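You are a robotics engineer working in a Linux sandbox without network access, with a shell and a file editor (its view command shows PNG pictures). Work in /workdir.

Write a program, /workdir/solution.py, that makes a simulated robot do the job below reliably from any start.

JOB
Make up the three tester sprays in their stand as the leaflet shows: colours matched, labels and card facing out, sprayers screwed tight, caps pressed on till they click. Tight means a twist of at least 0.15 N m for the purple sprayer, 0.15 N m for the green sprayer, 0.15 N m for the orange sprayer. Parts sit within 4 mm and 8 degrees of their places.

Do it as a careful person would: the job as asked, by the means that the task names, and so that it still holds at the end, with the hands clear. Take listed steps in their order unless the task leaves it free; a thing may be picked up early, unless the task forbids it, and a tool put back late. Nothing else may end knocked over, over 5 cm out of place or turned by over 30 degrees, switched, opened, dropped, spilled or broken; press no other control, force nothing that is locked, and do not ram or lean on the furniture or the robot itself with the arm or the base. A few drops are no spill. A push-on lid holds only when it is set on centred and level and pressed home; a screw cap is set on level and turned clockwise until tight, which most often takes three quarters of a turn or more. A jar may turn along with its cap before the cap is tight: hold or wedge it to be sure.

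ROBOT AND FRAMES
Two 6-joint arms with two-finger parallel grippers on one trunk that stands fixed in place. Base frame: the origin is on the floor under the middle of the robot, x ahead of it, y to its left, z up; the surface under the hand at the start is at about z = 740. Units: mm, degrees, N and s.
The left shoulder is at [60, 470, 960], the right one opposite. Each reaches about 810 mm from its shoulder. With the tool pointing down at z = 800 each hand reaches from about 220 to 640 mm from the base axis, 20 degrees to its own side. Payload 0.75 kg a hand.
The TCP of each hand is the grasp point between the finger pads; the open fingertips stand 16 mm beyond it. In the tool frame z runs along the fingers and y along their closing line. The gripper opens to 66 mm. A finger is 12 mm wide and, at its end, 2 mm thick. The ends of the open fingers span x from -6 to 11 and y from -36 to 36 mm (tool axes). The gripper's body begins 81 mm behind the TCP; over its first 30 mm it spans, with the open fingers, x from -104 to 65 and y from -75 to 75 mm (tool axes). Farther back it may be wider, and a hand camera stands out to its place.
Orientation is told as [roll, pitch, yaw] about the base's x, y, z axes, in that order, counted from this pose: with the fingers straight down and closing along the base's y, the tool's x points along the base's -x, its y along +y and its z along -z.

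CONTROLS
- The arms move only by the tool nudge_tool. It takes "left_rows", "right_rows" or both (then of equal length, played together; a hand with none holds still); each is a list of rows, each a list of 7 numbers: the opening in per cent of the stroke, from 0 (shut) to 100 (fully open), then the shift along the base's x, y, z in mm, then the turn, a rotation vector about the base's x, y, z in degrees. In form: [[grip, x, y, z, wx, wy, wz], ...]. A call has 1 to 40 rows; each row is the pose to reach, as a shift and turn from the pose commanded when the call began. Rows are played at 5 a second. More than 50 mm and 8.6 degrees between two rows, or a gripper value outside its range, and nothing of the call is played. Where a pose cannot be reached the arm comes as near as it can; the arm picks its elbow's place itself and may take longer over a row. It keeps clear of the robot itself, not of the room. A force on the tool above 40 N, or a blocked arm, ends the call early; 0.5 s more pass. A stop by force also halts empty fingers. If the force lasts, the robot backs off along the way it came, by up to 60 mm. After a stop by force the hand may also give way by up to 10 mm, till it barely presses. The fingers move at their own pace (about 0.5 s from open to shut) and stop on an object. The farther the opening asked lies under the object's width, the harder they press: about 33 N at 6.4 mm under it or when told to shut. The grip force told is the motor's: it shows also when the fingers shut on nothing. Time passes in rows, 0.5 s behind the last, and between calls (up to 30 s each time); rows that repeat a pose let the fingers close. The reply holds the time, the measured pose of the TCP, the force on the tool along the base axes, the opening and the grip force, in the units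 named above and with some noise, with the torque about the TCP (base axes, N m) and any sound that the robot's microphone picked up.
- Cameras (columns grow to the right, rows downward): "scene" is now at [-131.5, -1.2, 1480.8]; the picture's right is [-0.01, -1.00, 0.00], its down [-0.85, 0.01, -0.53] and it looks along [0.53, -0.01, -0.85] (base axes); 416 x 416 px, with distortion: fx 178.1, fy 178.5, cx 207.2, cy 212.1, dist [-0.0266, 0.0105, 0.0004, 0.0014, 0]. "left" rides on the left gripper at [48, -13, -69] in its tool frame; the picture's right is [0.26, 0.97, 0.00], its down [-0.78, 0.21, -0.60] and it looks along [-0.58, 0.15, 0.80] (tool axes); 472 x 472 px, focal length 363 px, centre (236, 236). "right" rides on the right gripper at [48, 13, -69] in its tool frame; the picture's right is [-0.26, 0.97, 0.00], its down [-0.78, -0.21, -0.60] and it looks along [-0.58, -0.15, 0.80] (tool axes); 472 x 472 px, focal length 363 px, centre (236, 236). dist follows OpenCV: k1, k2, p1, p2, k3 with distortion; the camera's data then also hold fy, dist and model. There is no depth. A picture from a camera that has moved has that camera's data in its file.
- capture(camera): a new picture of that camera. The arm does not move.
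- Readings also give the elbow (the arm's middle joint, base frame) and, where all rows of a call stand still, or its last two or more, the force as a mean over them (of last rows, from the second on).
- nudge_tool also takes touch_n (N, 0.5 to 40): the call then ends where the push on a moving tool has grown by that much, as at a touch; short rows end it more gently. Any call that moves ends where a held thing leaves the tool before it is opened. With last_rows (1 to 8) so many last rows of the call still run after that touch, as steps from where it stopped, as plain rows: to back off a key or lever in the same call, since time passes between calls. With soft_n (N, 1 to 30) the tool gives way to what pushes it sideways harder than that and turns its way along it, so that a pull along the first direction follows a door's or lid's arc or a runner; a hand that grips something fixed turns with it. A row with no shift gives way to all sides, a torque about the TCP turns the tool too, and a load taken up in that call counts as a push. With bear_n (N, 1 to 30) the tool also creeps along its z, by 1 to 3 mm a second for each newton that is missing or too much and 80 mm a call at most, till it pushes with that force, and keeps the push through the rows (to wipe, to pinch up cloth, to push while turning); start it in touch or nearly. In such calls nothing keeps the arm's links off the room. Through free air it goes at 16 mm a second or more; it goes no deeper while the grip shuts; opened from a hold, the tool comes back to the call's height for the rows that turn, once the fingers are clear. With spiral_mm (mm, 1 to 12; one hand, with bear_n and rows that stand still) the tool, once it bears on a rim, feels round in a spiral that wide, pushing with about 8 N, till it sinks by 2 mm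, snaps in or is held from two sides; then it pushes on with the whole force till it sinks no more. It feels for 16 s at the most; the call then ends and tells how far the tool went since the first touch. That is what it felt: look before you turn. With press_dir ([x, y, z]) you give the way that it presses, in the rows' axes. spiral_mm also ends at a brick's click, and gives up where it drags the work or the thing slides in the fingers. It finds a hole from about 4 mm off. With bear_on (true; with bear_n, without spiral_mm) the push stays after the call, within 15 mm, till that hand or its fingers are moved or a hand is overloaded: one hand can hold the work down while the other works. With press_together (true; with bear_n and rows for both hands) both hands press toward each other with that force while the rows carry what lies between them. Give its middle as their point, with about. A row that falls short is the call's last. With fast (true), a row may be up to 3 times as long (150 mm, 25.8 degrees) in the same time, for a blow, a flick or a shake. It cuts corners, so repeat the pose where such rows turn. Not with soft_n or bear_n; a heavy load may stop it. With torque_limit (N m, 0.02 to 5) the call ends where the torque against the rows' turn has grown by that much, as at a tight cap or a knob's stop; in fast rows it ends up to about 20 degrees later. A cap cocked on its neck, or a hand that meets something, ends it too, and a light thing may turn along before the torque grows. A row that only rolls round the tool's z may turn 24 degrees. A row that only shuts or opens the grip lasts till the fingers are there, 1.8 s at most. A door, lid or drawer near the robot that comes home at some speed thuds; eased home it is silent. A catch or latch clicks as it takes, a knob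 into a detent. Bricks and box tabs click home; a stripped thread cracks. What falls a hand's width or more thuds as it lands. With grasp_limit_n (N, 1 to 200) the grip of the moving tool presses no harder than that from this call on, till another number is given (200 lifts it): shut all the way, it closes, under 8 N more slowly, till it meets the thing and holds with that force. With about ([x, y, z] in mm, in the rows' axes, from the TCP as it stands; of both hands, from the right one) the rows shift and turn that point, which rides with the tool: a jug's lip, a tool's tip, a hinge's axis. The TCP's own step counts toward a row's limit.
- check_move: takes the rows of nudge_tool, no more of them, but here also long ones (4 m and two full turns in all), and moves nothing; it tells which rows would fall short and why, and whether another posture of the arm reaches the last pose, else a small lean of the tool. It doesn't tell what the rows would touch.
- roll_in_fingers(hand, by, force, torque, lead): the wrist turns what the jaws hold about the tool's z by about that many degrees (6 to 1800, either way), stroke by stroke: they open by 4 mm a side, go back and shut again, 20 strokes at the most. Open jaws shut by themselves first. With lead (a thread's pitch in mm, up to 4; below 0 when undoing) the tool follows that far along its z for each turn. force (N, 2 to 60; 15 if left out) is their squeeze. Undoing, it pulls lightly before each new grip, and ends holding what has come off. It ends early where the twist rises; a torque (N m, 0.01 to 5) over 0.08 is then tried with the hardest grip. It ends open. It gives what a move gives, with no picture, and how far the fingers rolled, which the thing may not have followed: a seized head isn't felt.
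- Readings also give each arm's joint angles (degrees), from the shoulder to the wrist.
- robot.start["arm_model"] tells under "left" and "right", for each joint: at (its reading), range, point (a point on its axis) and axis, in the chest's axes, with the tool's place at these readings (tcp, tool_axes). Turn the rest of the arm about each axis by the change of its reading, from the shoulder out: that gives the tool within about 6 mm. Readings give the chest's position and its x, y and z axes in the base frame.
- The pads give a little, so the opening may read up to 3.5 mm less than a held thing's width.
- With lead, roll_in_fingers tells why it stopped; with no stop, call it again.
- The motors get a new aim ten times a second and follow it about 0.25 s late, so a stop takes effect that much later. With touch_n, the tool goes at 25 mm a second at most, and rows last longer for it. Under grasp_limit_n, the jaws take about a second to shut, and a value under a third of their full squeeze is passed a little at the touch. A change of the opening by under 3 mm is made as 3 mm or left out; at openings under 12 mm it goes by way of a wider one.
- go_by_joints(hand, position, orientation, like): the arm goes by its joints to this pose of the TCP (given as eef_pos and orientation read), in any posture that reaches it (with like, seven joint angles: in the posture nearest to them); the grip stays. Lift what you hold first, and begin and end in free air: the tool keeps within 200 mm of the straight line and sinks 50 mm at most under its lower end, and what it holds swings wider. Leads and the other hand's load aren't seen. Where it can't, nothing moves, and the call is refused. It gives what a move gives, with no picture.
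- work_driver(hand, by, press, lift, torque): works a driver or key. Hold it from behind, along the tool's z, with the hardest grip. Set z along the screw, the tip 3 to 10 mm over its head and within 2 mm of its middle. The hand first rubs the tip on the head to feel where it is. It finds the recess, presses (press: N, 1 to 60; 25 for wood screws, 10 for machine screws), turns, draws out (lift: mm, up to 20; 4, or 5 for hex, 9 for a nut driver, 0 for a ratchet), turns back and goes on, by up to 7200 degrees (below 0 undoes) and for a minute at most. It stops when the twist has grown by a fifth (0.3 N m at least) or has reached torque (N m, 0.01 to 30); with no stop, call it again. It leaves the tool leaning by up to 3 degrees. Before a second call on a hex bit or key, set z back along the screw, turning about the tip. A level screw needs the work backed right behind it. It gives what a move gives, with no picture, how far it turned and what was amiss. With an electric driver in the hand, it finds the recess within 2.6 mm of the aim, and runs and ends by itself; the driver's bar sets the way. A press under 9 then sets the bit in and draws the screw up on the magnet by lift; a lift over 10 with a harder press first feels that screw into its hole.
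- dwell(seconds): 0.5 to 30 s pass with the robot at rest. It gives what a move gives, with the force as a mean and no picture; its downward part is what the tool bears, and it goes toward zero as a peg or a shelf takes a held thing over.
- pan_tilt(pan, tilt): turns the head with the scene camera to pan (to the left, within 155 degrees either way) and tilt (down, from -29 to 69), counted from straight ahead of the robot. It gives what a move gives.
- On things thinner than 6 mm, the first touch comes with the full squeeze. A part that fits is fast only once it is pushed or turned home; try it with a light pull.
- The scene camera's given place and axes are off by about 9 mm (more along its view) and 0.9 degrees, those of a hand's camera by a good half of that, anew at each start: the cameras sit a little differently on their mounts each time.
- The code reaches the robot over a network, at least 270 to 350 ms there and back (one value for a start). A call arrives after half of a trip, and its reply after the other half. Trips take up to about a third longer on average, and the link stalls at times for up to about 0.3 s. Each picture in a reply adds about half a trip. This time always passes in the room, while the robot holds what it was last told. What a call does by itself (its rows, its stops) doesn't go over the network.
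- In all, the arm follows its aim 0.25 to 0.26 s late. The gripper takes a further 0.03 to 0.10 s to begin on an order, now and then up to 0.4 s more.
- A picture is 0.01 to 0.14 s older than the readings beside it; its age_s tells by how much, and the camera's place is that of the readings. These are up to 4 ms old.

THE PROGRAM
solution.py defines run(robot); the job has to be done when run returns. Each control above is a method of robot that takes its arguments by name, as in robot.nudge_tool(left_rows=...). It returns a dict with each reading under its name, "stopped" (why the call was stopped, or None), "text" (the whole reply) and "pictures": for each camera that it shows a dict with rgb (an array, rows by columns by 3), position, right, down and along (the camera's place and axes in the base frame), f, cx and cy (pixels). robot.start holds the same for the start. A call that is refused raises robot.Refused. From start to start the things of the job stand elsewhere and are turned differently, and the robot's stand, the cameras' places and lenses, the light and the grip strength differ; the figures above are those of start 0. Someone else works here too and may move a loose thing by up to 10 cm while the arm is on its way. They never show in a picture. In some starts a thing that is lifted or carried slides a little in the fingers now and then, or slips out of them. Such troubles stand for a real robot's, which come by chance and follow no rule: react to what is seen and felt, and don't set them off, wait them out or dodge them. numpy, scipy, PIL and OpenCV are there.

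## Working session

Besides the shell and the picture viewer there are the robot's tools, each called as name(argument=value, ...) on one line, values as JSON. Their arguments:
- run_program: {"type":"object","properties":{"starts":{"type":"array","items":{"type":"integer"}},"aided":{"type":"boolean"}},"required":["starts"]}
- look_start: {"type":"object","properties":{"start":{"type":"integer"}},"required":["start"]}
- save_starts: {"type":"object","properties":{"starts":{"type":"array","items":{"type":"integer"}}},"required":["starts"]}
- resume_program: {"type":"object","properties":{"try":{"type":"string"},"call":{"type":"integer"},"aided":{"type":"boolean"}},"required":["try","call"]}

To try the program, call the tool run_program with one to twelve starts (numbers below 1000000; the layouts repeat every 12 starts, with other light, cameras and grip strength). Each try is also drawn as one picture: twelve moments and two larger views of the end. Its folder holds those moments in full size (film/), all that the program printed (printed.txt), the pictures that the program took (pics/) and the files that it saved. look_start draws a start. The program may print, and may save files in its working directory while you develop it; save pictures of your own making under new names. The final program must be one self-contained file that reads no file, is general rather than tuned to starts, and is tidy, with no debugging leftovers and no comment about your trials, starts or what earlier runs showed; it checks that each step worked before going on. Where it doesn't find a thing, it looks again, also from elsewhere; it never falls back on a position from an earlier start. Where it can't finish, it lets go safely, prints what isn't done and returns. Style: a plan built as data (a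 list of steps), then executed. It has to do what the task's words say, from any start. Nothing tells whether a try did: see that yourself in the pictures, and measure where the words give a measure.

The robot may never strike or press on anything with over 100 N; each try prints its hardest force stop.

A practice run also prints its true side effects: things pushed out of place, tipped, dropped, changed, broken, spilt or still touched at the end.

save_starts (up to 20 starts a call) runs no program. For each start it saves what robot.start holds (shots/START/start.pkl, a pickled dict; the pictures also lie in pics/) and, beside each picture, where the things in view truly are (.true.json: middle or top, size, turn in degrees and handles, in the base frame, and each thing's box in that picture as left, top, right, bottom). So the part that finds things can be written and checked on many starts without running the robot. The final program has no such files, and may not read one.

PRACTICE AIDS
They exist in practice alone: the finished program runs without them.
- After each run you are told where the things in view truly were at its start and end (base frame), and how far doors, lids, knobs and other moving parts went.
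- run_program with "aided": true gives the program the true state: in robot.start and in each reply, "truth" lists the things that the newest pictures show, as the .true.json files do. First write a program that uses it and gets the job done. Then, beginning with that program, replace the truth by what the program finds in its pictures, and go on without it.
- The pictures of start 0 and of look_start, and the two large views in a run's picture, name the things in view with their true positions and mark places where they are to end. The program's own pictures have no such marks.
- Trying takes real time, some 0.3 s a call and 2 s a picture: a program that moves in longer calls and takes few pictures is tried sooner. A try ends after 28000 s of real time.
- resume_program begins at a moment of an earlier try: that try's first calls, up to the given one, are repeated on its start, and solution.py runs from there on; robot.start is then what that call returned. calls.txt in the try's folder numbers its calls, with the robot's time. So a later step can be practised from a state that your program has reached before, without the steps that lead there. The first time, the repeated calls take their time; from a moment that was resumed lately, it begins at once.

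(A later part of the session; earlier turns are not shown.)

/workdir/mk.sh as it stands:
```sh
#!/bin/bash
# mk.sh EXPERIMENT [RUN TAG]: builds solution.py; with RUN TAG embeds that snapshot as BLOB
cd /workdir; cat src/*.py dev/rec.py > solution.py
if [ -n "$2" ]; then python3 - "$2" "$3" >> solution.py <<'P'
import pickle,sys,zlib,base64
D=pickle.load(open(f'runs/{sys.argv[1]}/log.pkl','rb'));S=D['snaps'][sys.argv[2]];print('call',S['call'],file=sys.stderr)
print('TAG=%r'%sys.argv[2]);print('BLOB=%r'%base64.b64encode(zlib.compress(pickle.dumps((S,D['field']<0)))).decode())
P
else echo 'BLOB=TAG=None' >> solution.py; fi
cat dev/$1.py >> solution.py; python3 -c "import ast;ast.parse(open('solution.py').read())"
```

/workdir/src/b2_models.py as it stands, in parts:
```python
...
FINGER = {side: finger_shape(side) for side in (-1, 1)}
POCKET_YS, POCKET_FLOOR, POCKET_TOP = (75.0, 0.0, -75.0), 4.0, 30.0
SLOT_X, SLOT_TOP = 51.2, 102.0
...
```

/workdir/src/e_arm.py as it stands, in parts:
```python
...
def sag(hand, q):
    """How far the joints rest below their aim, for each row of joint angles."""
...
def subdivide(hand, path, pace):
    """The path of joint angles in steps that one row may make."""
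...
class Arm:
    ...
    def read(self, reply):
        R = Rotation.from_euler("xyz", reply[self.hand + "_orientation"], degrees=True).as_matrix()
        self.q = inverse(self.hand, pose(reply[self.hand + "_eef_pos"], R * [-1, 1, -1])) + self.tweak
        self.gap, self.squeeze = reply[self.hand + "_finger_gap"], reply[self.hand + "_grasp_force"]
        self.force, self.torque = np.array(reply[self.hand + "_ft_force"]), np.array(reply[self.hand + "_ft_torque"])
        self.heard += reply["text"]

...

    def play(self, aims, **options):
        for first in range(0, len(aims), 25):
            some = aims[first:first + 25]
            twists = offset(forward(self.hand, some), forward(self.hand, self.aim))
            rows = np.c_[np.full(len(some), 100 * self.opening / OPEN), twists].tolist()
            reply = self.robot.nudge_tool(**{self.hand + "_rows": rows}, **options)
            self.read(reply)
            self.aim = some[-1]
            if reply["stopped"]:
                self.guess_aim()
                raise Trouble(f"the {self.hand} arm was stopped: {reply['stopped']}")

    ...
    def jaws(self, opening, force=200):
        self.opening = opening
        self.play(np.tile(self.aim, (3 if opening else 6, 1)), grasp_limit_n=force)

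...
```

```bash
cd /workdir && cat src/b3_view.py src/c_calib.py
```

```text
# ---------------------------------------------------------------- pictures

class View:
    """A picture of a hand camera, with the pose that the arm read for it."""

    def __init__(self, hand, picture, gap):
        self.hand, self.gap, self.rgb = hand, gap, picture["rgb"]
        self.f, self.centre = picture["f"], np.array([picture["cx"], picture["cy"]]) - 0.5
        axes = np.transpose([picture["right"], picture["down"], picture["along"]])
        self.T = pose(picture["position"], Rotation.from_matrix(axes).as_matrix())
        self.tool = self.T @ inv(MOUNT[hand])
        self.q = inverse(hand, self.tool)
        self.channels, self.hues, self.tints, self.bold = split_colours(self.rgb)

    @property
    def eye(self):
        return self.T[:3, 3]

    def project(self, points):
        c = (points - self.eye) @ self.T[:3, :3]
        return c[..., :2] / np.maximum(c[..., 2:], 1e-3) * self.f + self.centre

    def rays(self, pixels):
        flat = (np.asarray(pixels, float) - self.centre) / self.f
        return unit(np.concatenate([flat, np.ones_like(flat[..., :1])], -1) @ self.T[:3, :3].T)

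    def frames(self, pixels, margin=4):
        return ((pixels > margin) & (pixels < np.array(self.rgb.shape[1::-1]) - 1 - margin)).all(-1)

    def fingers(self):
        return [Body("finger", None, self.tool @ pose([0, side * self.gap / 2, 0]), FINGER[side]) for side in (-1, 1)]

    def shows(self, points, bodies, own=None):
        """Which points are in the picture, and hidden neither by the bodies nor by the fingers."""
        shown = self.frames(self.project(points))
        for body in self.fingers() + bodies:
            if shown.any() and body.may_hide(points[shown], self.eye):
                back, grow = inv(body.T), -0.25 if body.shape is own else 0.8
                shown[shown] = ~body.shape.hides(carry(back, points[shown]), carry(back, self.eye), grow)
        return shown

    def clear(self):
        """A map that is 1 where the fingers leave the view free."""
        size = self.rgb.shape[1::-1]
        coarse = np.stack(np.meshgrid(*(np.arange(3.5, n, 8) for n in size)), -1)
        free = np.ones(coarse.shape[:2], bool)
        for finger in self.fingers():
            back = inv(finger.T)
            far = carry(back, self.eye + 300 * self.rays(coarse).reshape(-1, 3))
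            free &= ~finger.shape.hides(far, carry(back, self.eye), 1.5).reshape(free.shape)
        return cv2.resize(free.astype(np.float32), size, interpolation=cv2.INTER_NEAREST)

    def pick(self, image, pixels):
        """The image's values at the pixels, and 0 outside it."""
        inside = self.frames(pixels, 0)
        column, row = np.moveaxis(np.where(inside[..., None], pixels, 0).round().astype(int), -1, 0)
        return image[row, column] * inside

    def sample(self, pixels, channel):
        return ndimage.map_coordinates(self.channels[channel], [pixels[..., 1], pixels[..., 0]], order=1, mode="nearest")


def split_colours(rgb):
    """Channels purple, green, orange, grey, red in units of the table's brightness; maps of strong and of pale hues."""
    smooth = cv2.GaussianBlur(rgb.astype(np.float32), (0, 0), 0.7)
    light = smooth.mean(2)
    pale = smooth[(light > np.percentile(light, 60)) & (np.ptp(smooth, axis=2) < 0.45 * light)]
    white = np.median(pale, axis=0) if len(pale) else np.full(3, light.max())
    r, g, b = np.moveaxis(smooth / white, 2, 0)
    grey = np.sqrt((r + g + b) / 3 + 0.02) * 1.6
    channels = np.array([1.6 * (b - g), 1.6 * (g - b), r - b, grey, 1.2 * (r - g)], np.float32)
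    hue, purity, value = np.moveaxis(cv2.cvtColor(np.dstack([r, g, b]).astype(np.float32), cv2.COLOR_RGB2HSV), 2, 0)
    hues, tints = np.full((2,) + light.shape, GREY, np.uint8)
    for channel, middle, spread, least in ((0, 266, 24, 0.27), (1, 102, 25, 0.33), (2, 26, 12, 0.48), (RED, 358, 12, 0.5)):
        alike = (abs(wrap(hue - middle)) < spread) & (purity * value > 0.1)
        hues[alike & (purity > least)] = tints[alike & (purity > least * 0.45)] = channel
    return channels, hues, tints, cv2.dilate(((purity > 0.3) | (value < 0.45)).astype(np.uint8), np.ones((7, 7)))


class Body:
    """A thing with a shape and a pose."""

    def __init__(self, kind, colour, T, shape=None):
        self.kind, self.colour, self.T = kind, colour, T
        self.shape = shape or SHAPES[kind, colour]

    def __str__(self):
        return self.kind if self.colour is None else f"{COLOURS[self.colour]} {self.kind}"

    @property
    def p(self):
        return self.T[:3, 3]

    @property
    def axis(self):
        return self.T[:3, 2]

    @property
    def middle(self):
        return carry(self.T, np.mean(self.shape.bounds, 0))

    @property
    def core(self):
        """The middle of its first solid."""
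        return carry(self.T, self.shape.blocks[0, :3])

    @property
    def radius(self):
        return norm(np.subtract(*self.shape.bounds)) / 2

    def may_hide(self, points, eye):
        rays, to_middle = unit(points - eye), self.middle - eye
        return bool((norm(np.cross(rays, to_middle)) < self.radius + 1).any())

    def at(self, T):
        return Body(self.kind, self.colour, T, self.shape)


class Edges:
    """A body's edges in one view, matched with the steps that the picture has near them."""

    def __init__(self, body, view, others):
        self.body, self.view = body, view
        edges = body.shape.outline(carry(inv(body.T), view.eye))
        others = [b for b in others if b is not body]
        self.shown = view.shows(carry(body.T, edges[:, :3]), [body] + others, body.shape)
        self.local = edges[self.shown]

    def locate(self):
        """Places the edges in the picture."""
        view, T = self.view, self.body.T
        self.local = self.body.shape.outline(carry(inv(T), view.eye))[self.shown]
        self.points = carry(T, self.local[:, :3])
        self.pixels = view.project(self.points)
        self.tangent = unit(view.project(self.points + 0.1 * self.local[:, 3:6] @ T[:3, :3].T) - self.pixels)
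        self.normal = self.tangent[:, ::-1] * [1, -1]

    def steps(self, reach):
        """How steep the picture is across each edge, within reach pixels to either side."""
        self.locate()
        self.across = np.arange(-reach - 1, reach + 1.01, 0.5)
        grid = (self.pixels[:, None, None] + self.across[:, None, None] * self.normal[:, None, None]
                + np.array([-1.5, 0, 1.5])[:, None] * self.tangent[:, None, None])
        profile = np.zeros(grid.shape[:2])
        for channel in np.unique(self.local[:, 6]):
            rows = self.local[:, 6] == channel
            profile[rows] = self.view.sample(grid[rows], int(channel)).mean(2)
        self.across = self.across[2:-2]
        return abs(profile[:, 4:] - profile[:, :-4])

    def match(self, reach):
        steep = self.steps(reach + 1)
        peak = (steep[:, 1:-1] >= steep[:, :-2]) & (steep[:, 1:-1] > steep[:, 2:])
        worth = peak * np.minimum(steep[:, 1:-1], 0.25) * np.exp(-(self.across[1:-1] / (0.8 * reach)) ** 2)
        rows, k = np.arange(len(steep)), worth.argmax(1) + 1
        before, top, after = (steep[rows, k + d] for d in (-1, 0, 1))
        place = self.across[k] + 0.25 * np.clip((after - before) / np.maximum(2 * top - before - after, 1e-6), -1, 1)
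        self.found = self.pixels + place[:, None] * self.normal
        self.trust = peak.any(1) * np.clip((top - 0.025) / 0.12, 0, 1)

    def misses(self):
        """Pixels between the edges and their matches, and their change with a twist of the body."""
        self.locate()
        view = self.view
        c = (self.points - view.eye) @ view.T[:3, :3]
        slope = np.c_[self.normal, -np.sum(self.normal * c[:, :2], 1) / c[:, 2]] @ view.T[:3, :3].T * view.f / c[:, 2:]
        return np.sum((self.pixels - self.found) * self.normal, 1), slope

    def twist_rows(self, slope, origin):
        return np.c_[slope, np.radians(np.cross(self.points - origin, slope))]

    def weights(self, miss, reach):
        """Weak and stray matches count little, and no single view counts without bound."""
        weight = self.trust / (1 + (miss / (0.5 * reach)) ** 2) ** 2
        return 4 * weight / (1 + weight.sum() / 60)

    def agreement(self):
        """For each edge point, how clearly the picture has a step right there (0 to 1)."""
        self.match(3)
        return self.trust * np.exp(-(self.misses()[0] / 1.3) ** 2)


def fit(body, views, others, spread, reaches=(6, 4, 2.5, 2)):
    """Moves the body till its edges lie on those in the views, and tells how well they then agree.

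    spread tells how far it may be off: six figures, or a 6 x 6 information matrix.
    """
    info = np.diag(np.power(spread, -2.0)) if np.ndim(spread) == 1 else spread
    start = body.T
    for k, reach in enumerate(reaches):
        if k % 2 == 0:
            seen = [e for e in (Edges(body, v, others) for v in views) if len(e.local) >= 8]
        for edges in seen:
            edges.match(reach)
        for _ in range(2):
            H, g = info.copy(), info @ offset(body.T, start)
            for edges in seen:
                miss, slope = edges.misses()
                rows, weight = edges.twist_rows(slope, body.p), edges.weights(miss, reach)
                H += rows.T @ (rows * weight[:, None])
                g += rows.T @ (weight * miss)
            body.T = nudged(body.T, -np.linalg.solve(H, g))
    return np.concatenate([edges.agreement() for edges in seen]).mean() if seen else 0.0

# ------------------------------------------------------------- calibration

class Calibration:
    """What the readings are off by.

    x holds six joint offsets and the twist of the camera on its mount for each arm, then the stand's
    shift and turn, the trunk's height and lean over the table, and the reading error of each of the newest views.
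    """
    SPREAD = np.array([1.0, 1, 1, 2.5, 2.5, 2.5, 5, 5, 5, 0.6, 0.6, 0.6] * 2 + [10, 10, 5, 5, 0.5, 0.5])
    DRIFT = np.array([0.01, 0.02, 0.02, 0.03, 0.03, 0.03, 0, 0, 0, 0, 0, 0] * 2 + [0] * 6)
    READING = np.array([0.15, 0.15, 0.15, 0.04, 0.04, 0.04])
    PIVOT = np.array([500, 0, TABLE])
    KEPT = len(SPREAD)

    def __init__(self):
        self.x, self.info = np.zeros(self.KEPT), np.diag(self.SPREAD ** -2)
        self.mean, self.views = self.x.copy(), []

    def joints(self, hand):
        return self.x[12 * HANDS.index(hand):][:6]

    def mount(self, hand):
        return nudged(MOUNT[hand], self.x[12 * HANDS.index(hand):][6:12])

    def trunk(self):
        return nudged(pose(self.PIVOT), np.r_[0, 0, self.x[27:30], 0]) @ pose(-self.PIVOT)

    def tool(self, hand, q):
        """Where the tool truly is at these joint readings."""
        return self.trunk() @ forward(hand, q + self.joints(hand))

    def angles(self, hand, T):
        """The joint readings at which the tool truly is there."""
        return inverse(hand, inv(self.trunk()) @ T) - self.joints(hand)

    def take_in(self, views):
        doubt = np.linalg.inv(self.info)[:self.KEPT, :self.KEPT] + np.diag(self.DRIFT ** 2)
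        self.info = block_diag(np.linalg.inv(doubt), *[np.diag(self.READING ** -2)] * len(views))
        self.x = np.r_[self.x[:self.KEPT], np.zeros(6 * len(views))]
        self.mean, self.views = self.x.copy(), views
        self.place()

    def pose_view(self, view):
        view.tool = self.tool(view.hand, view.q)
        view.T = view.tool @ self.mount(view.hand)

    def place(self):
        """Gives the views their true poses; returns d(camera twist) / dx for each."""
        J = np.zeros((len(self.views), 6, len(self.x)))
        for k, view in enumerate(self.views):
            arm, own = 12 * HANDS.index(view.hand), self.KEPT + 6 * k
            mount = self.mount(view.hand)
            view.T = nudged(self.tool(view.hand, view.q) @ mount, self.x[own:own + 6])
            view.tool = view.T @ inv(mount)
            J[k, :, arm:arm + 6] = jacobian(view.hand, view.q + self.joints(view.hand), mount)
            J[k, :3, arm + 6:arm + 9] = J[k, 3:, arm + 9:arm + 12] = view.tool[:3, :3]
            J[k, :3, 27:30] = np.transpose([UP, *np.radians(np.cross(np.eye(3)[:2], view.eye - self.PIVOT))])
            J[k, 3:5, 28:30] = np.eye(2)
            J[k, :, own:own + 6] = np.eye(6)
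        return J

    def step(self, H, g):
        change = -np.linalg.solve(H + self.info, g + self.info @ (self.x - self.mean))
        self.x += change
        return change

    def settle(self, H):
        self.mean, self.info = self.x.copy(), self.info + H
        self.place()

    def from_edges(self, stand, others, reaches):
        """Refines all by the edges of the fingers and of the stand."""
        index = np.arange(len(self.x))
        of_mount, free = (index < 24) & (index % 12 >= 6), [0, 1, 5]
        for reach in reaches:
            H, g = np.zeros_like(self.info), np.zeros_like(self.x)
            for view, J in zip(self.views, self.place()):
                for body in view.fingers() + [stand]:
                    edges = Edges(body, view, others if body is stand else [])
                    if len(edges.local) < 12:
                        continue
                    edges.match(reach)
                    miss, slope = edges.misses()
                    rows = -edges.twist_rows(slope, view.eye) @ (J if body is stand else J * of_mount)
                    if body is stand:
                        rows[:, 24:27] = edges.twist_rows(slope, stand.p)[:, free]
                    weight = edges.weights(miss, reach) * (1 if body is stand else 0.1)
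                    H += rows.T @ (rows * weight[:, None])
                    g += rows.T @ (weight * miss)
            stand.T = nudged(stand.T, self.step(H, g)[24:27] @ np.eye(6)[free])
        self.settle(H)

    def from_features(self):
        """Bundle adjustment over the image features that several views share; returns their places."""
        found = [features(v) for v in self.views]
        for gate, ratio, scale in ((0.25, 0.75, 30.0), (0.008, 0.85, 2.0)):
            self.place()
            tracks = link_features(self.views, found, gate, ratio)
            if len(tracks) < 30:
                raise Trouble("the pictures have too few features to calibrate the cameras")
            H, cloud = self.adjust(found, tracks, scale)
        self.settle(H)
        return cloud

    def adjust(self, found, tracks, scale):
        which = np.array([i for t in tracks for i, _ in t])
        track = np.array([n for n, t in enumerate(tracks) for _ in t])
        seen = np.array([found[i][0][k] for t in tracks for i, k in t])
        firsts, focal = np.flatnonzero(np.diff(track, prepend=-1)), self.views[0].f

        def by_track(values):
            return np.add.reduceat(values, firsts)

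        T = np.array([v.T for v in self.views])[which]
        rays = unit(np.einsum("nij,nj->ni", T[:, :3, :3], np.c_[seen, np.ones(len(seen))]))
        across = np.eye(3) - rays[:, :, None] * rays[:, None, :]
        X = np.linalg.solve(by_track(across) + 1e-6 * np.eye(3), by_track(across @ T[:, :3, 3:]))[..., 0]
        for k in range(8 + int(scale / 2)):
            J_view = self.place()[which]
            T = np.array([v.T for v in self.views])[which]
            arm = X[track] - T[:, :3, 3]
            c = np.einsum("nji,nj->ni", T[:, :3, :3], arm)
            depth = np.maximum(c[:, 2:], 50)
            miss = (c[:, :2] / depth - seen) * focal
            root = np.sqrt(2 * (c[:, 2] > 50) / (1 + (norm(miss) / max(0.5, scale * 0.7 ** k)) ** 2))[:, None, None]
            J_point = np.concatenate([np.tile(np.eye(2), (len(c), 1, 1)), -(c[:, :2] / depth)[..., None]], 2)
            J_point = root * J_point @ T[:, :3, :3].transpose(0, 2, 1) * focal / depth[..., None]
            J = np.concatenate([-J_point, np.radians(np.cross(J_point, arm[:, None]))], 2) @ J_view
            to_point = J_point.transpose(0, 2, 1)
            own = np.linalg.inv(by_track(to_point @ J_point) + 1e-4 * np.eye(3))
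            follows, pull = own @ by_track(to_point @ J), own @ by_track(to_point @ (root * miss[..., None]))
            J = (J - J_point @ follows[track]).reshape(-1, len(self.x))
            H = J.T @ J
            X -= pull[..., 0] + follows @ self.step(H, J.T @ (root[..., 0] * miss).ravel())
        return H, X[by_track((norm(miss) < 1.0).astype(int)) >= 3]


def features(view):
    """Feature places on the plane at unit depth, with their descriptors."""
    grey = cv2.cvtColor(view.rgb, cv2.COLOR_RGB2GRAY)
    grey = np.clip(grey * (210 / np.percentile(grey, 92)), 0, 255).astype(np.uint8)
    mask = (ndimage.maximum_filter(grey, 11) > 70).astype(np.uint8)
    sift = cv2.SIFT_create(nfeatures=900, contrastThreshold=0.02, enable_precise_upscale=True)
    keys, words = sift.detectAndCompute(grey, mask)
    if words is None:
        return np.zeros((0, 2)), np.zeros((0, 128))
    return (np.array([k.pt for k in keys]) - view.centre) / view.f, np.sqrt(words / words.sum(1, keepdims=True))


def link_features(views, found, gate, ratio):
    """Tracks of matching features whose rays pass within gate (radians) of each other."""
    rays = [unit(np.c_[p, np.ones(len(p))] @ v.T[:3, :3].T) for v, (p, _) in zip(views, found)]
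    parent = {}

    def root(a):
        while parent.setdefault(a, a) != a:
            a = parent[a]
        return a

    for i, j in itertools.combinations(range(len(views)), 2):
        if min(len(rays[i]), len(rays[j])) < 10:
            continue
        base = unit(views[j].T[:3, 3] - views[i].T[:3, 3])
        apart = np.sqrt(np.maximum(2 - 2 * found[i][1] @ found[j][1].T, 0))
        best = apart.argmin(1)
        first, second = np.partition(apart, 1, axis=1)[:, :2].T
        a, b = rays[i], rays[j][best]
        good = (first < ratio * second) & (apart.argmin(0)[best] == np.arange(len(best)))
        good &= (abs(np.sum(unit(np.cross(base, a)) * b, 1)) < gate) & ((a - b) @ base > 0.03)
        good &= norm(found[i][0] - found[j][0][best]) > 0.01
        k = np.flatnonzero(good)
        if gate > 0.05:
            if len(k) < 10:
                continue
            agree = cv2.findEssentialMat(found[i][0][k], found[j][0][best[k]], np.eye(3), cv2.RANSAC, 0.999, 0.003)[1]
            if agree is None or agree.sum() < max(9, 0.5 * len(k)):
                continue
            k = k[agree.ravel() > 0]
        for m in k:
            parent[root((i, m))] = root((j, best[m]))
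    tracks = {}
    for a in list(parent):
        tracks.setdefault(root(a), []).append(a)
    return [t for t in tracks.values() if len({i for i, _ in t}) == len(t)]
```

```bash
cd /workdir && cat src/d_find.py; cat dev/ld.py
```

```text
# ---------------------------------------------------------- finding things

BENCH_LOW, BENCH_HIGH = np.array([170.0, -680]), np.array([860.0, 380])
ON_TABLE = (4, 4, 0.7, 0.3, 0.3, 6)
ANYHOW = (3, 3, 3, 8, 8, 8)


def sweep(views, z, cell):
    """The edges that the views agree on in the level plane at z, as complex numbers of twice their angle."""
    size = ((BENCH_HIGH - BENCH_LOW) / cell).astype(int)
    plane = np.array([[cell, 0, BENCH_LOW[0]], [0, cell, BENCH_LOW[1]], [0, 0, z]])
    total, count = np.zeros(size[::-1], np.complex64), np.zeros(size[::-1], np.float32)
    for view in views:
        camera = view.T[:3, :3].T @ (plane - np.outer(view.eye, UP))
        warp = np.array([[view.f, 0, view.centre[0]], [0, view.f, view.centre[1]], [0, 0, 1]]) @ camera
        flat, weight = (cv2.warpPerspective(image, warp, tuple(size), flags=cv2.INTER_LINEAR | cv2.WARP_INVERSE_MAP)
                        for image in (view.channels[GREY], view.clear))
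        depth = np.add.outer(camera[2, 1] * np.arange(size[1]), camera[2, 0] * np.arange(size[0])) + camera[2, 2]
        weight = cv2.erode(weight, None) * np.clip((520 - depth) / 200, 0, 1).astype(np.float32) * (depth > 0)
        slope = cv2.Sobel(flat, -1, 1, 0) + 1j * cv2.Sobel(flat, -1, 0, 1)
        total += weight * slope ** 2 / (abs(slope) ** 2 + 0.2 ** 2)
        count += weight
    return total / (count + 1)


def outline_places(views, shape, level, yaws, cell=1.5, most=1):
    """Where on the table the shape's edges at that level show best: a list of (score, pose)."""
    field = sweep(views, TABLE + level, cell)
    edges = shape.edges[(abs(shape.edges[:, 2] - level) < 0.1) & (shape.edges[:, 5] == 0)]
    half = int(norm(edges[:, :2]).max() / cell) + 2
    scores = []
    for yaw in yaws:
        kernel = np.zeros((2 * half + 1,) * 2, np.complex64)
        column, row = (edges[:, :3] @ rz(yaw).T / cell + half).round().astype(int).T[:2]
        np.add.at(kernel, (row, column), -np.exp(2j * np.radians(heading(edges[:, 3:6]) + yaw)) / len(edges))
        scores.append(sum(cv2.filter2D(part(field).copy(), -1, part(kernel).copy()) for part in (np.real, np.imag)))
    best = np.max(scores, 0)
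    rows, columns = np.nonzero((best == ndimage.maximum_filter(best, int(40 / cell))) & (best > 0))
    places = [(best[r, c], pose([*BENCH_LOW + cell * np.array([c, r]), TABLE], rz(yaws[np.argmax([s[r, c] for s in scores])])))
              for r, c in zip(rows, columns)]
    return sorted(places, key=lambda place: -place[0])[:most]


def hue_shares(views, points, facing, bodies):
    """For each view that faces the points, the share of them that shows in each hue."""
    shares = np.zeros((len(views), RED + 1))
    for view, share in zip(views, shares):
        if angle(view.eye - points.mean(0), facing) < 80:
            hues = view.pick(view.hues, view.project(points))[view.shows(points, bodies)]
            share += np.bincount(hues, minlength=RED + 1) / len(points)
    return shares


def face_points(x, ys, zs):
    return np.array(list(itertools.product([x], np.linspace(*ys, 6), np.linspace(*zs, 4))))


def read_pockets(views, stand, bodies):
    """The colour of each pocket's label."""
    shares = [hue_shares(views, carry(stand.T, face_points(-29, (y - 20, y + 20), (11, 23))), -stand.T[:3, 0], bodies).sum(0)
              for y in POCKET_YS]
    return max(itertools.permutations(range(3)), key=lambda order: sum(s[c] for s, c in zip(shares, order)))


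def read_label(views, bottle, bodies):
    """Gives the bottle its colour and turn if a face shows a label, and tells whether one does."""
    evidence = np.zeros((4, 3))
    turned = bottle.T @ pose(R=rz(np.arange(4) * 90.0))
    places = carry(turned, face_points(-21, (-15, 15), (29, 61)))
    for view in views:
        shown = view.shows(places.reshape(-1, 3), [b for b in bodies if b is not bottle]).reshape(4, -1)
        shown = shown * np.clip(4 * np.sum(unit(view.eye - places.mean(1)) * -turned[:, :3, 0], 1) - 0.5, 0, 1)[:, None]
        tints = view.pick(view.tints, view.project(places))
        for colour in range(3):
            evidence[:, colour] += (shown * ((tints == colour) - 0.3)).mean(1)
    face, colour = np.unravel_index(evidence.argmax(), evidence.shape)
    if evidence.max() > 0.15:
        bottle.T, bottle.colour, bottle.shape = turned[face], int(colour), SHAPES["bottle", colour]
    return evidence.max() > 0.15


def unexplained(view, colour, bodies):
    """Masks of a colour's pixels, and of the pixels that no known thing of that colour accounts for."""
    fresh = view.clear.astype(np.uint8)
    for body in bodies:
        if colour in body.shape.edges[:, 6]:
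            edges = body.shape.edges[body.shape.edges[:, 6] == colour]
            points = carry(body.T, edges[:, :3])
            if ((points - view.eye) @ view.T[:3, 2]).min() > 10 and view.shows(points, [body], body.shape).any():
                hull = cv2.convexHull(view.project(points).round().astype(np.int32))
                cv2.fillConvexPoly(fresh, hull, 0)
                cv2.polylines(fresh, [hull], True, 0, 5)
    return (view.hues == colour) & (fresh > 0), fresh > 0


def colour_spots(views, masks, bodies):
    """Places where blobs of several views meet, the best attested first."""
    blobs = []
    for k, (view, (mask, _)) in enumerate(zip(views, masks)):
        closed = cv2.morphologyEx(mask.astype(np.uint8), cv2.MORPH_CLOSE, np.ones((5, 5)))
        _, _, stats, centres = cv2.connectedComponentsWithStats(closed)
        blobs += [(k, area / view.f ** 2, *view.eye, *view.rays(centre))
                  for area, centre in zip(stats[1:, 4], centres[1:]) if area > 40]
    blobs = np.reshape(blobs, (-1, 8))
    a, b = (blobs[k] for k in np.nonzero(blobs[:, :1] < blobs[:, 0]))
    base, cosine = b[:, 2:5] - a[:, 2:5], np.sum(a[:, 5:] * b[:, 5:], 1)
    on_a, on_b = np.sum(base * a[:, 5:], 1), np.sum(base * b[:, 5:], 1)
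    far_a, far_b = np.array([on_a - cosine * on_b, cosine * on_a - on_b]) / np.maximum(1 - cosine ** 2, 1e-6)
    p, q = a[:, 2:5] + far_a[:, None] * a[:, 5:], b[:, 2:5] + far_b[:, None] * b[:, 5:]
    areas, points = np.array([a[:, 1] * far_a ** 2, b[:, 1] * far_b ** 2]), (p + q) / 2
    points = points[(norm(p - q) < 10) & (cosine < 0.992) & (np.minimum(far_a, far_b) > 50) & (areas.min(0) > 120)
                    & (areas.max(0) < 2600) & (abs(points[:, 2] - TABLE - 75) < 75)
                    & (points[:, :2] > BENCH_LOW).all(1) & (points[:, :2] < BENCH_HIGH).all(1)]
    spots = []
    while len(points):
        near = norm(points[:, None] - points) < 7
        spot = points[near[near.sum(1).argmax()]].mean(0)
        points = points[norm(points - spot) > 14]
        ball = spot + 5 * np.r_[np.eye(3), -np.eye(3)]
        shown = np.array([v.pick(m[0], v.project(ball)).mean() for v, m in zip(views, masks)
                          if v.pick(m[1], v.project(ball)).all() and v.shows(spot[None], bodies).all()])
        if (shown > 0.3).sum() >= 2 and shown.mean() > 0.4:
            spots.append(spot)
    return spots


class Silhouettes:
    """Rays of the nearest views round a spot, and which of them show the colour."""

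    def __init__(self, views, masks, bodies, spot):
        origins, rays, coloured = [], [], []
        grid = np.stack(np.meshgrid(*[np.linspace(-33, 33, 25)] * 2), -1).reshape(-1, 2)
        for view, (mask, fresh) in sorted(zip(views, masks), key=lambda pair: norm(pair[0].eye - spot)):
            points = spot + grid @ along(view.eye - spot)[:, :2].T
            pixels = view.project(points)
            keep = view.pick(fresh, pixels) & (norm(grid) < 34)
            if len(rays) < 6 and view.pick(mask, pixels)[norm(grid) < 10].mean() > 0.25:
                keep[keep] = view.shows(points[keep], bodies)
                origins.append(points[keep] - spot)
                rays.append(unit(points[keep] - view.eye))
                coloured.append(view.pick(mask, pixels[keep]))
        self.spot = spot
        self.origins, self.rays = (np.concatenate(x + [np.zeros((0, 3))]).astype(np.float32) for x in (origins, rays))
        self.coloured = np.concatenate(coloured + [np.zeros(0, bool)])

    def overlap(self, shape, places, axes):
        """Intersection over union with the coloured part of a round shape, for each of its poses."""
        places, axes = (places - self.spot).astype(np.float32), axes.astype(np.float32)
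        height = axes @ self.origins.T - np.sum(places * axes, 1)[:, None]
        climb = axes @ self.rays.T + np.float32(1e-7)
        A = np.maximum(1 - climb ** 2, np.float32(1e-6))
        mid = (places @ self.rays.T - np.sum(self.origins * self.rays, 1) + height * climb) / A
        passing = (np.sum(self.origins ** 2, 1) - 2 * places @ self.origins.T + np.sum(places ** 2, 1)[:, None]
                   - height ** 2) / A - mid ** 2
        first = {True: np.float32(np.inf), False: np.float32(np.inf)}
        for _, _, radius, low, high, channel in shape.limbs:
            half = np.sqrt(np.maximum(radius ** 2 / A - passing, 0))
            ends = (low - height) / climb, (high - height) / climb
            enter, leave = np.maximum(mid - half, np.minimum(*ends)), np.minimum(mid + half, np.maximum(*ends))
            first[channel == GREY] = np.minimum(first[channel == GREY], np.where(enter < leave, enter, np.inf))
        painted = first[False] < first[True]
        return (painted & self.coloured).sum(1) / np.maximum((painted | self.coloured).sum(1), 1)

    def best_pose(self, shape):
        """The overlap and the pose that a random search ends with."""
        rng = np.random.default_rng(0)
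        painted = [limb[3:5] for limb in shape.limbs if limb[5] != GREY]
        middle = (np.min(painted) + np.max(painted)) / 2
        axes = unit(np.r_[[UP], rng.normal(size=(90, 3)), rz(np.arange(0, 360, 20.0))[..., 0]])
        centres = np.tile(self.spot, (len(axes), 1))
        for shift, turn in ((2.5, 0.25), (1.6, 0.16), (1.0, 0.1), (0.6, 0.05), (0, 0)):
            scores = self.overlap(shape, centres - middle * axes, axes)
            best = np.argsort(-scores)[:5]
            spread = np.r_[0, np.ones(13)][:, None, None]
            centres = (centres[best] + spread * shift * rng.normal(size=(14, 5, 3))).reshape(-1, 3)
            axes = unit(axes[best] + spread * turn * rng.normal(size=(14, 5, 3))).reshape(-1, 3)
        return scores.max(), pose(centres[0] - middle * axes[0], along(axes[0]))


def end_for_end(part):
    """The sprayer or cap turned over, with its coloured part in the same place."""
    return part.at(part.T @ pose(2 * part.shape.blocks[0, 2] * UP, rx(180)))


def guess_round_parts(views, colour, kinds, bodies):
    """What the views may show of these kinds and this colour besides the known bodies: (merit, part), best first."""
    masks = [unexplained(v, colour, bodies) for v in views]
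    guesses = []
    for spot in colour_spots(views, masks, bodies)[:25]:
        silhouettes = Silhouettes(views, masks, bodies, spot)
        for kind in kinds:
            overlap, T = silhouettes.best_pose(SHAPES[kind, colour])
            part = Body(kind, colour, T)
            if overlap > 0.62:
                ways = [part, end_for_end(part)] if kind == "sprayer" else [part]
                guesses += [(overlap + fit(way, views, bodies, ANYHOW), way) for way in ways]
    best = []
    for merit, part in sorted(guesses, key=lambda guess: -guess[0]):
        if all(part.kind != b.kind and b.shape.distance(carry(inv(b.T), [part.core]))[0] > 3 for _, b in best):
            best.append((merit, part))
    return best


def find_fixture(views, kind, level, yaws, bodies):
    """The best fitting thing of this kind that stands on the table, and how well it fits."""
    found = [Body(kind, None, T) for _, T in outline_places(views, SHAPES[kind, None], level, yaws, most=5)]
    scores = [fit(body, views, bodies, ON_TABLE) for body in found]
    return found[np.argmax(scores)], max(scores)


def find_card(views, yaw, bodies):
    """The card in its foot: where the views agree on red at the height of its heading."""
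    spots = np.stack(np.meshgrid(*map(np.arange, BENCH_LOW, BENCH_HIGH, (2, 2)), [TABLE + 50], indexing="ij"), -1)[:, :, 0]
    red = sum(view.pick((view.hues == RED) * view.clear, view.project(spots)) for view in views) ** 3
    found = []
    for turn in yaw + np.arange(0, 180, 10):
        bar = np.zeros((51, 51), np.float32)
        bar[tuple((25.5 + np.outer(rz(turn)[:2, 1], np.arange(-24, 25))).astype(int))] = 1
        response = cv2.filter2D(red, -1, bar)
        found.append((response.max(), turn, spots[np.unravel_index(response.argmax(), red.shape)]))
    _, turn, spot = max(found, key=lambda place: place[0])
    cards = [Body("card", None, pose(spot - 45 * UP, rz(turn + flip))) for flip in (0, 180)]
    scores = [fit(card, views, bodies, (4, 4, 1, 0.5, 3, 5), (12, 8, 5, 3, 2, 2)) for card in cards]
    return cards[np.argmax(scores)], max(scores)


def find_bottles(views, bodies):
    """The upright bottles that the views show besides the known bodies, with their labels not yet read."""
    found = []
    for score, T in outline_places(views, SHAPES["bottle", None], NECK_TOP, [0], cell=1.0, most=8):
        tries = [Body("bottle", None, T @ pose(R=rz(turn))) for turn in (0, 30, 60)]
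        if score > 0.2 and all(norm(b.p - T[:3, 3]) > 30 for b in bodies):
            scores = [fit(bottle, views, bodies, (2, 2, 0.7, 0.3, 0.3, 15)) for bottle in tries]
            if max(scores) > 0.38:
                found.append(tries[np.argmax(scores)])
    return found


class Clutter:
    """The distance to what is no part of the job: the leaflet, and any ground that is not seen to be bare."""
    LOW, CELL, SIZE = np.array([100.0, -760, TABLE]), 10.0, (90, 152, 45)

    def __init__(self, views, cloud, bodies):
        cells = self.LOW + self.CELL * np.moveaxis(np.indices(self.SIZE), 0, -1)
        depth, aside = self.leaflet(cloud, cells)
        filled = (np.maximum(depth, aside) < 0) & (cells[..., 2] < TABLE + 290)
        bold, unseen = self.ground(views, cells[:, :, 2:5], bodies)
        bold = ndimage.binary_opening(bold.all(2) & (np.maximum(depth, aside)[:, :, 2] > 30), np.ones((2, 2)))
        unseen = ndimage.binary_opening(unseen.all(2), np.ones((5, 5)))
        heights = np.maximum.reduce([150 * ndimage.binary_dilation(bold), 110 * (cells[:, :, 0, 0] < 170),
                                     unseen * np.where(cells[:, :, 0, 0] > 620, 330, 150 * (cells[:, :, 0, 0] > 300))])
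        filled |= cells[..., 2] < TABLE + heights[..., None]
        self.field = ndimage.distance_transform_edt(~filled, self.CELL) - self.CELL / 2

    @staticmethod
    def ground(views, cells, bodies):
        """Which cells look dark or vivid from nearly everywhere, and which are in no picture."""
        votes, seen, framed = np.zeros((3,) + cells.shape[:-1])
        for view in views:
            pixels, bare = view.project(cells), view.clear.copy()
            for body, block in ((body, block) for body in bodies for block in body.shape.blocks):
                corners = carry(body.T, block[:3] + (block[3:6] + 4) * list(itertools.product((-1, 1), repeat=3)))
                if ((corners - view.eye) @ view.T[:3, 2]).min() > 10:
                    cv2.fillConvexPoly(bare, cv2.convexHull(view.project(corners).astype(np.int32)), 0)
            framed += view.pick(view.clear, pixels)
            seen += view.pick(bare, pixels)
            votes += view.pick(bare * view.bold, pixels)
        return (votes >= 2) & (votes > 0.65 * seen), framed == 0

    @staticmethod
    def leaflet(cloud, cells):
        """How far the cells lie before the leaning board that bears most features, and beside it."""
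        cloud = cloud[cloud[:, 2] > TABLE + 15]
        picks = cloud[np.random.default_rng(0).integers(len(cloud), size=(600, 3))]
        normals = unit(np.cross(picks[:, 1] - picks[:, 0], picks[:, 2] - picks[:, 0]))
        on = (abs(np.einsum("kni,ki->kn", cloud - picks[:, :1], normals)) < 3) & (abs(abs(normals[:, 2:]) - 0.4) < 0.25)
        points = cloud[on[on.sum(1).argmax()]]
        middle = points.mean(0)
        normal = np.linalg.svd(points - middle)[2][2]
        level = unit(np.cross(UP, normal))
        ends, across = np.percentile((points - middle) @ level, (2, 98)), (cells - middle) @ level
        return (cells - middle) @ normal * np.sign(normal[2]), np.maximum(ends[0] - across, across - ends[1]) - 40

    def distance(self, points):
        return ndimage.map_coordinates(self.field, ((points - self.LOW) / self.CELL).T, order=1, mode="nearest")
import glob,json,pickle,os,sys,time
os.environ.setdefault('OMP_NUM_THREADS','1')
from PIL import Image
for _f in sorted(glob.glob('/workdir/src/*.py')): exec(compile(open(_f).read(),_f,'exec'))
np.set_printoptions(precision=2,suppress=True,linewidth=200)
if 'View' not in globals():
  class View:
    def __init__(s,hand,pic,gap=66):
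        s.hand=hand;s.rgb=pic['rgb'];s.f=pic['f'];s.centre=np.array([pic['cx'],pic['cy']])-.5
        s.T=pose(pic['position'],Rotation.from_matrix(np.transpose([pic['right'],pic['down'],pic['along']])).as_matrix())
        s.q=inverse(hand,s.T@inv(MOUNT[hand]))
def loadpic(f):
    p=json.load(open(f[:-4]+'.json'));p['rgb']=np.array(Image.open(f).convert('RGB'));return p
def loadviews(run,skip0=True):
    V=[]
    for f in sorted(glob.glob(run+'/pics/*.png'),key=lambda f:int(os.path.basename(f).split('_')[0])):
        h=f[:-4].split('_')[-1]
        if h=='scene' or (skip0 and '/000_' in f): continue
        v=View(h,loadpic(f),66);v.name=os.path.basename(f)[:-4];V.append(v)
    return V
def truth(s):
    T={}
    for c in ['scene','left','right']:
        for t in json.load(open(f'/workdir/shots/{s}/pics/000_{c}.true.json'))['things']: T[t['name']]=t
    return T
def readq(o,h): return inverse(h,pose(o[h+'_eef_pos'],Rotation.from_euler('xyz',o[h+'_orientation'],degrees=True).as_matrix()@np.diag([-1,1,-1])))
def loadrun(run):
    "views of a recorded run, with gap, truth and call number"
    L=pickle.load(open(run+'/log.pkl','rb'));V=loadviews(run);k=0;last=L[0][2]
    for i,(n,kw,o,t) in enumerate(L):
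        if 'left_finger_gap' in o:last=o
        if n=='capture' and kw['camera']!='scene':
            v=V[k];k+=1;v.gap=last[v.hand+'_finger_gap'];v.truth=o.get('truth');v.call=i
    return L,V
def draw(view,bodies,k=2,fingers=True):
    im=cv2.resize((255*np.clip(view.rgb/190.,0,1)**.7).astype(np.uint8),None,fx=k,fy=k,interpolation=cv2.INTER_CUBIC)
    for b in bodies+(view.fingers() if fingers else []):
        e=Edges(b,view,bodies if b.kind!='finger' else []);e.locate()
        for p in e.pixels: cv2.circle(im,(int((p[0]+.5)*k*8-4),int((p[1]+.5)*k*8-4)),7,(0,255,255),-1,cv2.LINE_AA,3)
    return np.ascontiguousarray(im[::-1,::-1])
def sheet(rows,out='/workdir/m.png'):
    W=max(sum(i.shape[1] for i in r) for r in rows);H=sum(max(i.shape[0] for i in r) for r in rows);M=np.zeros((H,W,3),np.uint8);y=0
    for r in rows:
        x=0
        for i in r: M[y:y+i.shape[0],x:x+i.shape[1]]=i;x+=i.shape[1]
        y+=max(i.shape[0] for i in r)
    Image.fromarray(M).save(out)
NAMES={**{b+' tester bottle':('bottle',i) for i,b in enumerate(('lavender','lime','sandal'))},'tester card':('card',None),
 **{c+n:(k,i) for i,c in enumerate(COLOURS) for n,k in((' scent cartridge','cartridge'),(' sprayer','sprayer'),(' spray cap','cap'))}}
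def truepose(t):
    k=NAMES[t['name']][0];mid={'bottle':46,'cartridge':22,'sprayer':-6.8,'cap':12.5,'card':27.5}[k]
    R=rz(t['yaw']+90) if k in('bottle','card') and t['tilt']<10 else rz(t['yaw'])@ry(t['tilt'])
    return pose(np.array(t['centre'])-R[:,2]*mid,R)
```

```bash
cd /workdir && cat runs/009_start24/printed.txt | cut -c1-260; python3 - <<'P'
import pickle,numpy as np
np.set_printoptions(precision=1,suppress=True,linewidth=200)
D=pickle.load(open('runs/009_start24/log.pkl','rb'))
n,k,o,t=D['log'][-1]
print(n,o)
for key,v in k.items():
    print(key);print(np.array(v))
n,k,o,t=D['log'][-2];print(n,{a:b for a,b in o.items()})
P
```

```text
[55] card card score=0.73 foot=0.65 at=[ 0.7 -0.1 -6.5]
[('stand', array([562., -58., 791.])), ('high rack', array([ 549., -323.,  770.])), ('low rack', array([ 549., -248.,  751.])), ('foot', array([449., -58., 751.])), ('card', array([448., -58., 773.])), ('purple bottle', array([490., 130., 786.])), ('orange bot
== survey call 55 t=111
[55] route purple bottle cost=5.48 hand=left lean=30.00 to=[549.  17. 744.]
[60] take purple bottle score=0.66 moved=[ 0.5 -1.6 -0.1 -1.5 -0.3 -3.6] TRUE mine-[-0.4  1.4  0.3] tilt 0/1.4 yaw -134/-135
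[66] gripped purple bottle gap=21.20 squeeze=18.80 grasp=[ 1.   0.3  1.6 -0.2  0.1  0.5]
[68] in hand purple bottle score=0.58 moved=[-0.9  1.7  1.3 -1.4 -2.8  0.6] gap=21.20 TRUE mine-[-0.6  2.5  2. ] tilt 0/4.3 yaw -133/-134
[70] in hand purple bottle score=0.82 moved=[ 4.9 -1.8 -1.   1.6  3.9 -0. ] gap=21.20 TRUE mine-[-1.8  3.2  0.8] tilt 4/3.7 yaw -89/-91
[75] in hand purple bottle score=0.79 moved=[-0.2  0.   0.  -0.1 -0.2 -0.1] gap=21.20 TRUE mine-[-1.8  2.8  0.5] tilt 1/0.1 yaw -88/-90
[76] down purple bottle height=21 off=[-0.  -0.1 -0.  -0.  -0.   0.1] force=[-0.2 -1.2  1.4]
[77] down purple bottle height=8 off=[-0.2  0.1 -1.3  0.3  0.2  0.1] force=[-1.3  0.9  0.5]
[78] down purple bottle height=0 off=[ 1.4 -0.9  3.5  0.1 -0.1 -0.1] force=[-2.1  1.5  3.9]
[82] put purple bottle score=0.82 off=[-1.   1.8  4. ] lean=1.18 TRUE mine-[-1.7  2.3  2. ] tilt 0/1.2 yaw -90/-92
== bottle0 call 82 t=175
[82] route green bottle cost=7.96 hand=left lean=50.00 to=[549. -58. 744.] TRUE mine-[-0.7  2.1  0.2] tilt 0/0.3 yaw 11/10
[87] take green bottle score=0.74 moved=[ 0.3  1.  -1.2  0.6 -0.5 -1.7] TRUE mine-[-0.8  2.6 -1. ] tilt 0/0.6 yaw 11/9
[90] gripped green bottle gap=21.50 squeeze=19.20 grasp=[-0.7 -2.6  1.6 -0.7 -0.2 -0.4]
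[92] in hand green bottle score=0.65 moved=[ 3.9  0.4 -2.6 -7.3  3.5 -6. ] gap=21.50 TRUE mine-[-2.1  1.5 -0.6] tilt 0/2.0 yaw 21/18
Traceback (most recent call last):
  File "solution.py", line 1662, in run
    j.bring(j.get(kind,c),goal);snap(f'{kind}{c}')
    ~~~~~~~^^^^^^^^^^^^^^^^^^^^
  File "solution.py", line 1601, in bring
    self.put(part, arm, self.take(part, arm, first, width), last, place, tight)
    ~~~~~~~~^^^^^^^^^^^^^^^^^^^^^^^^^^^^^^^^^^^^^^^^^^^^^^^^^^^^^^^^^^^^^^^^^^^
  File "solution.py", line 1575, in put
    self.travel(arm, arm.angles(self.above(arm, tool_pose(), entry + 22)), part, grasp)
    ~~~~~~~~~~~^^^^^^^^^^^^^^^^^^^^^^^^^^^^^^^^^^^^^^^^^^^^^^^^^^^^^^^^^^^^^^^^^^^^^^^^
  File "solution.py", line 1448, in travel
    arm.follow(self.planner.way(arm.hand, arm.q, q, balls, [part]))
    ~~~~~~~~~~^^^^^^^^^^^^^^^^^^^^^^^^^^^^^^^^^^^^^^^^^^^^^^^^^^^^^
  File "solution.py", line 1139, in follow
    self.play(aims, **options)
    ~~~~~~~~~^^^^^^^^^^^^^^^^^
  File "solution.py", line 1123, in play
    reply = self.robot.nudge_tool(**{self.hand + "_rows": rows}, **options)
  File "solution.py", line 1618, in call
    try: o=getattr(s.robot,name)(**k)
           ~~~~~~~~~~~~~~~~~~~~~^^^^^
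Refused: row 2 steps farther than a row can; nothing moved
nudge_tool {'refused': 'row 2 steps farther than a row can; nothing moved'}
left_rows
[[   0.    -4.7   -5.8   17.9   -2.9   -3.9   -2.9]
 [   0.    15.8  -12.7  -28.9   -1.2   -1.9   -0.7]
 [   0.    29.4  -18.3  -57.9   -0.6   -1.4    1.1]
 [   0.    41.9  -22.8  -87.9    0.    -0.9    2.8]
 [   0.    53.1  -26.  -118.7    0.7   -0.5    4.6]
 [   0.    63.1  -27.9 -150.3    1.5   -0.2    6.3]
 [   0.    71.8  -28.6 -182.4    2.3    0.2    8. ]]
nudge_tool {'stopped': None, 'text': '', 'clock': 200.6, 'left_eef_pos': [487.9, -22.8, 1056.2], 'left_orientation': [-5.4, -55.5, -70.8], 'left_ft_force': [0.3, -0.1, -0.9], 'left_ft_torque': [0.01, -0.03, 0.01], 'left_finger_gap': 21.5, 'left_grasp_force': 18.8, 'left_joint angles': [40.2, 33.1, 0.0, 58.7, 42.6, 47.5, -51.3], 'left_elbow': [223.0, 332.0, 1179.0], 'right_eef_pos': [313.8, -472.3, 1067.0], 'right_orientation': [-0.1, -0.6, 0.1], 'right_ft_force': [-0.3, -0.6, -0.7], 'right_ft_torque': [-0.02, 0.01, 0.02], 'right_finger_gap': 66.0, 'right_grasp_force': 0.1, 'right_joint angles': [-0.5, -20.3, 0.0, 109.3, -0.1, 90.4, -0.6], 'right_elbow': [11.9, -470.0, 1262.1], "left joints allow a turn about the tool's z of": [120.0, -220.0], 'chest position': [0.0, -0.2, 960.0], 'chest axes': [[1.0, 0.0, 0.0], [0.0, 1.0, 0.0], [0.0, 0.0, 1.0]], 'head pan, tilt': [-11.8, 56.6], 'truth': [{'name': 'lavender tester bottle', 'centre': [549.0, 17.0, 792.0], 'size': [41.0, 41.0, 92.0], 'yaw': -90.0, 'tilt': 0, 'foot_top_z': [746.0, 838.0]}, {'name': 'lime tester bottle', 'centre': [484.0, -34.0, 1001.0], 'size': [41.0, 41.0, 92.0], 'yaw': -94.0, 'tilt': 3, 'foot_top_z': [954.0, 1048.0]}, {'name': 'green scent cartridge', 'centre': [434.0, -247.0, 762.0], 'size': [22.0, 21.0,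 44.0], 'yaw': 145.0, 'tilt': 0, 'foot_top_z': [740.0, 784.0]}, {'name': 'sandal tester bottle', 'centre': [399.0, 222.0, 786.0], 'size': [41.0, 41.0, 92.0], 'yaw': 84.0, 'tilt': 0, 'foot_top_z': [740.0, 832.0]}, {'name': 'tester card', 'centre': [449.0, -60.0, 772.0], 'size': [100.0, 1.0, 55.0], 'yaw': -90.0, 'tilt': 2, 'foot_top_z': [745.0, 800.0]}, {'name': 'purple sprayer', 'centre': [381.0, -147.0, 756.0], 'size': [31.0, 31.0, 101.0], 'yaw': -90.0, 'tilt': 90, 'foot_top_z': [740.0, 771.0]}, {'name': 'purple spray cap', 'centre': [428.0, 46.0, 752.0], 'size': [26.0, 26.0, 25.0], 'yaw': -85.0, 'tilt': 0, 'foot_top_z': [740.0, 765.0]}, {'name': 'green sprayer', 'centre': [507.0, -419.0, 756.0], 'size': [31.0, 31.0, 101.0], 'yaw': 109.0, 'tilt': 90, 'foot_top_z': [740.0, 771.0]}, {'name': 'green spray cap', 'centre': [332.0, 37.0, 752.0], 'size': [26.0, 26.0, 25.0], 'yaw': 60.0, 'tilt': 0, 'foot_top_z': [740.0, 765.0]}, {'name': 'orange sprayer', 'centre': [481.0, -164.0, 756.0], 'size': [31.0, 31.0, 101.0], 'yaw': -145.0, 'tilt': 90, 'foot_top_z': [740.0, 771.0]}, {'name': 'orange spray cap', 'centre': [311.0, -34.0, 752.0], 'size': [26.0, 26.0, 25.0], 'yaw': -178.0, 'tilt': 0, 'foot_top_z': [740.0, 765.0]}, {'name': 'tester leaflet', 'centre': [807.0, -26.0, 873.0], 'size': [420.0, 193.0, 265.0], 'yaw': -97.0, 'tilt': 0, 'foot_top_z': [740.0, 1005.0]}]}
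```

```bash
cd /workdir && python3 - <<'P'
import re
s=open('src/e_arm.py').read()
s=s.replace("""    def play(self, aims, **options):
        for first""","""    def play(self, aims, **options):
        aims = subdivide(self.hand, [self.aim, *aims], 1.38)[1:]
        for first""")
s=s.replace("""        self.play(np.tile(self.aim, (3 if opening else 6, 1)), grasp_limit_n=force)""","""        rest = self.q + sag(self.hand, self.q) + self.bias
        self.play(np.tile(rest, (3 if opening else 6, 1)), grasp_limit_n=force)""")
open('src/e_arm.py','w').write(s)
s=open('src/b2_models.py').read()
s=s.replace("(75.0, 0.0, -75.0), 4.0, 30.0","(75.0, 0.0, -75.0), 6.0, 30.0")
open('src/b2_models.py','w').write(s)
P
./mk.sh e4
```

```text
(no output)
```

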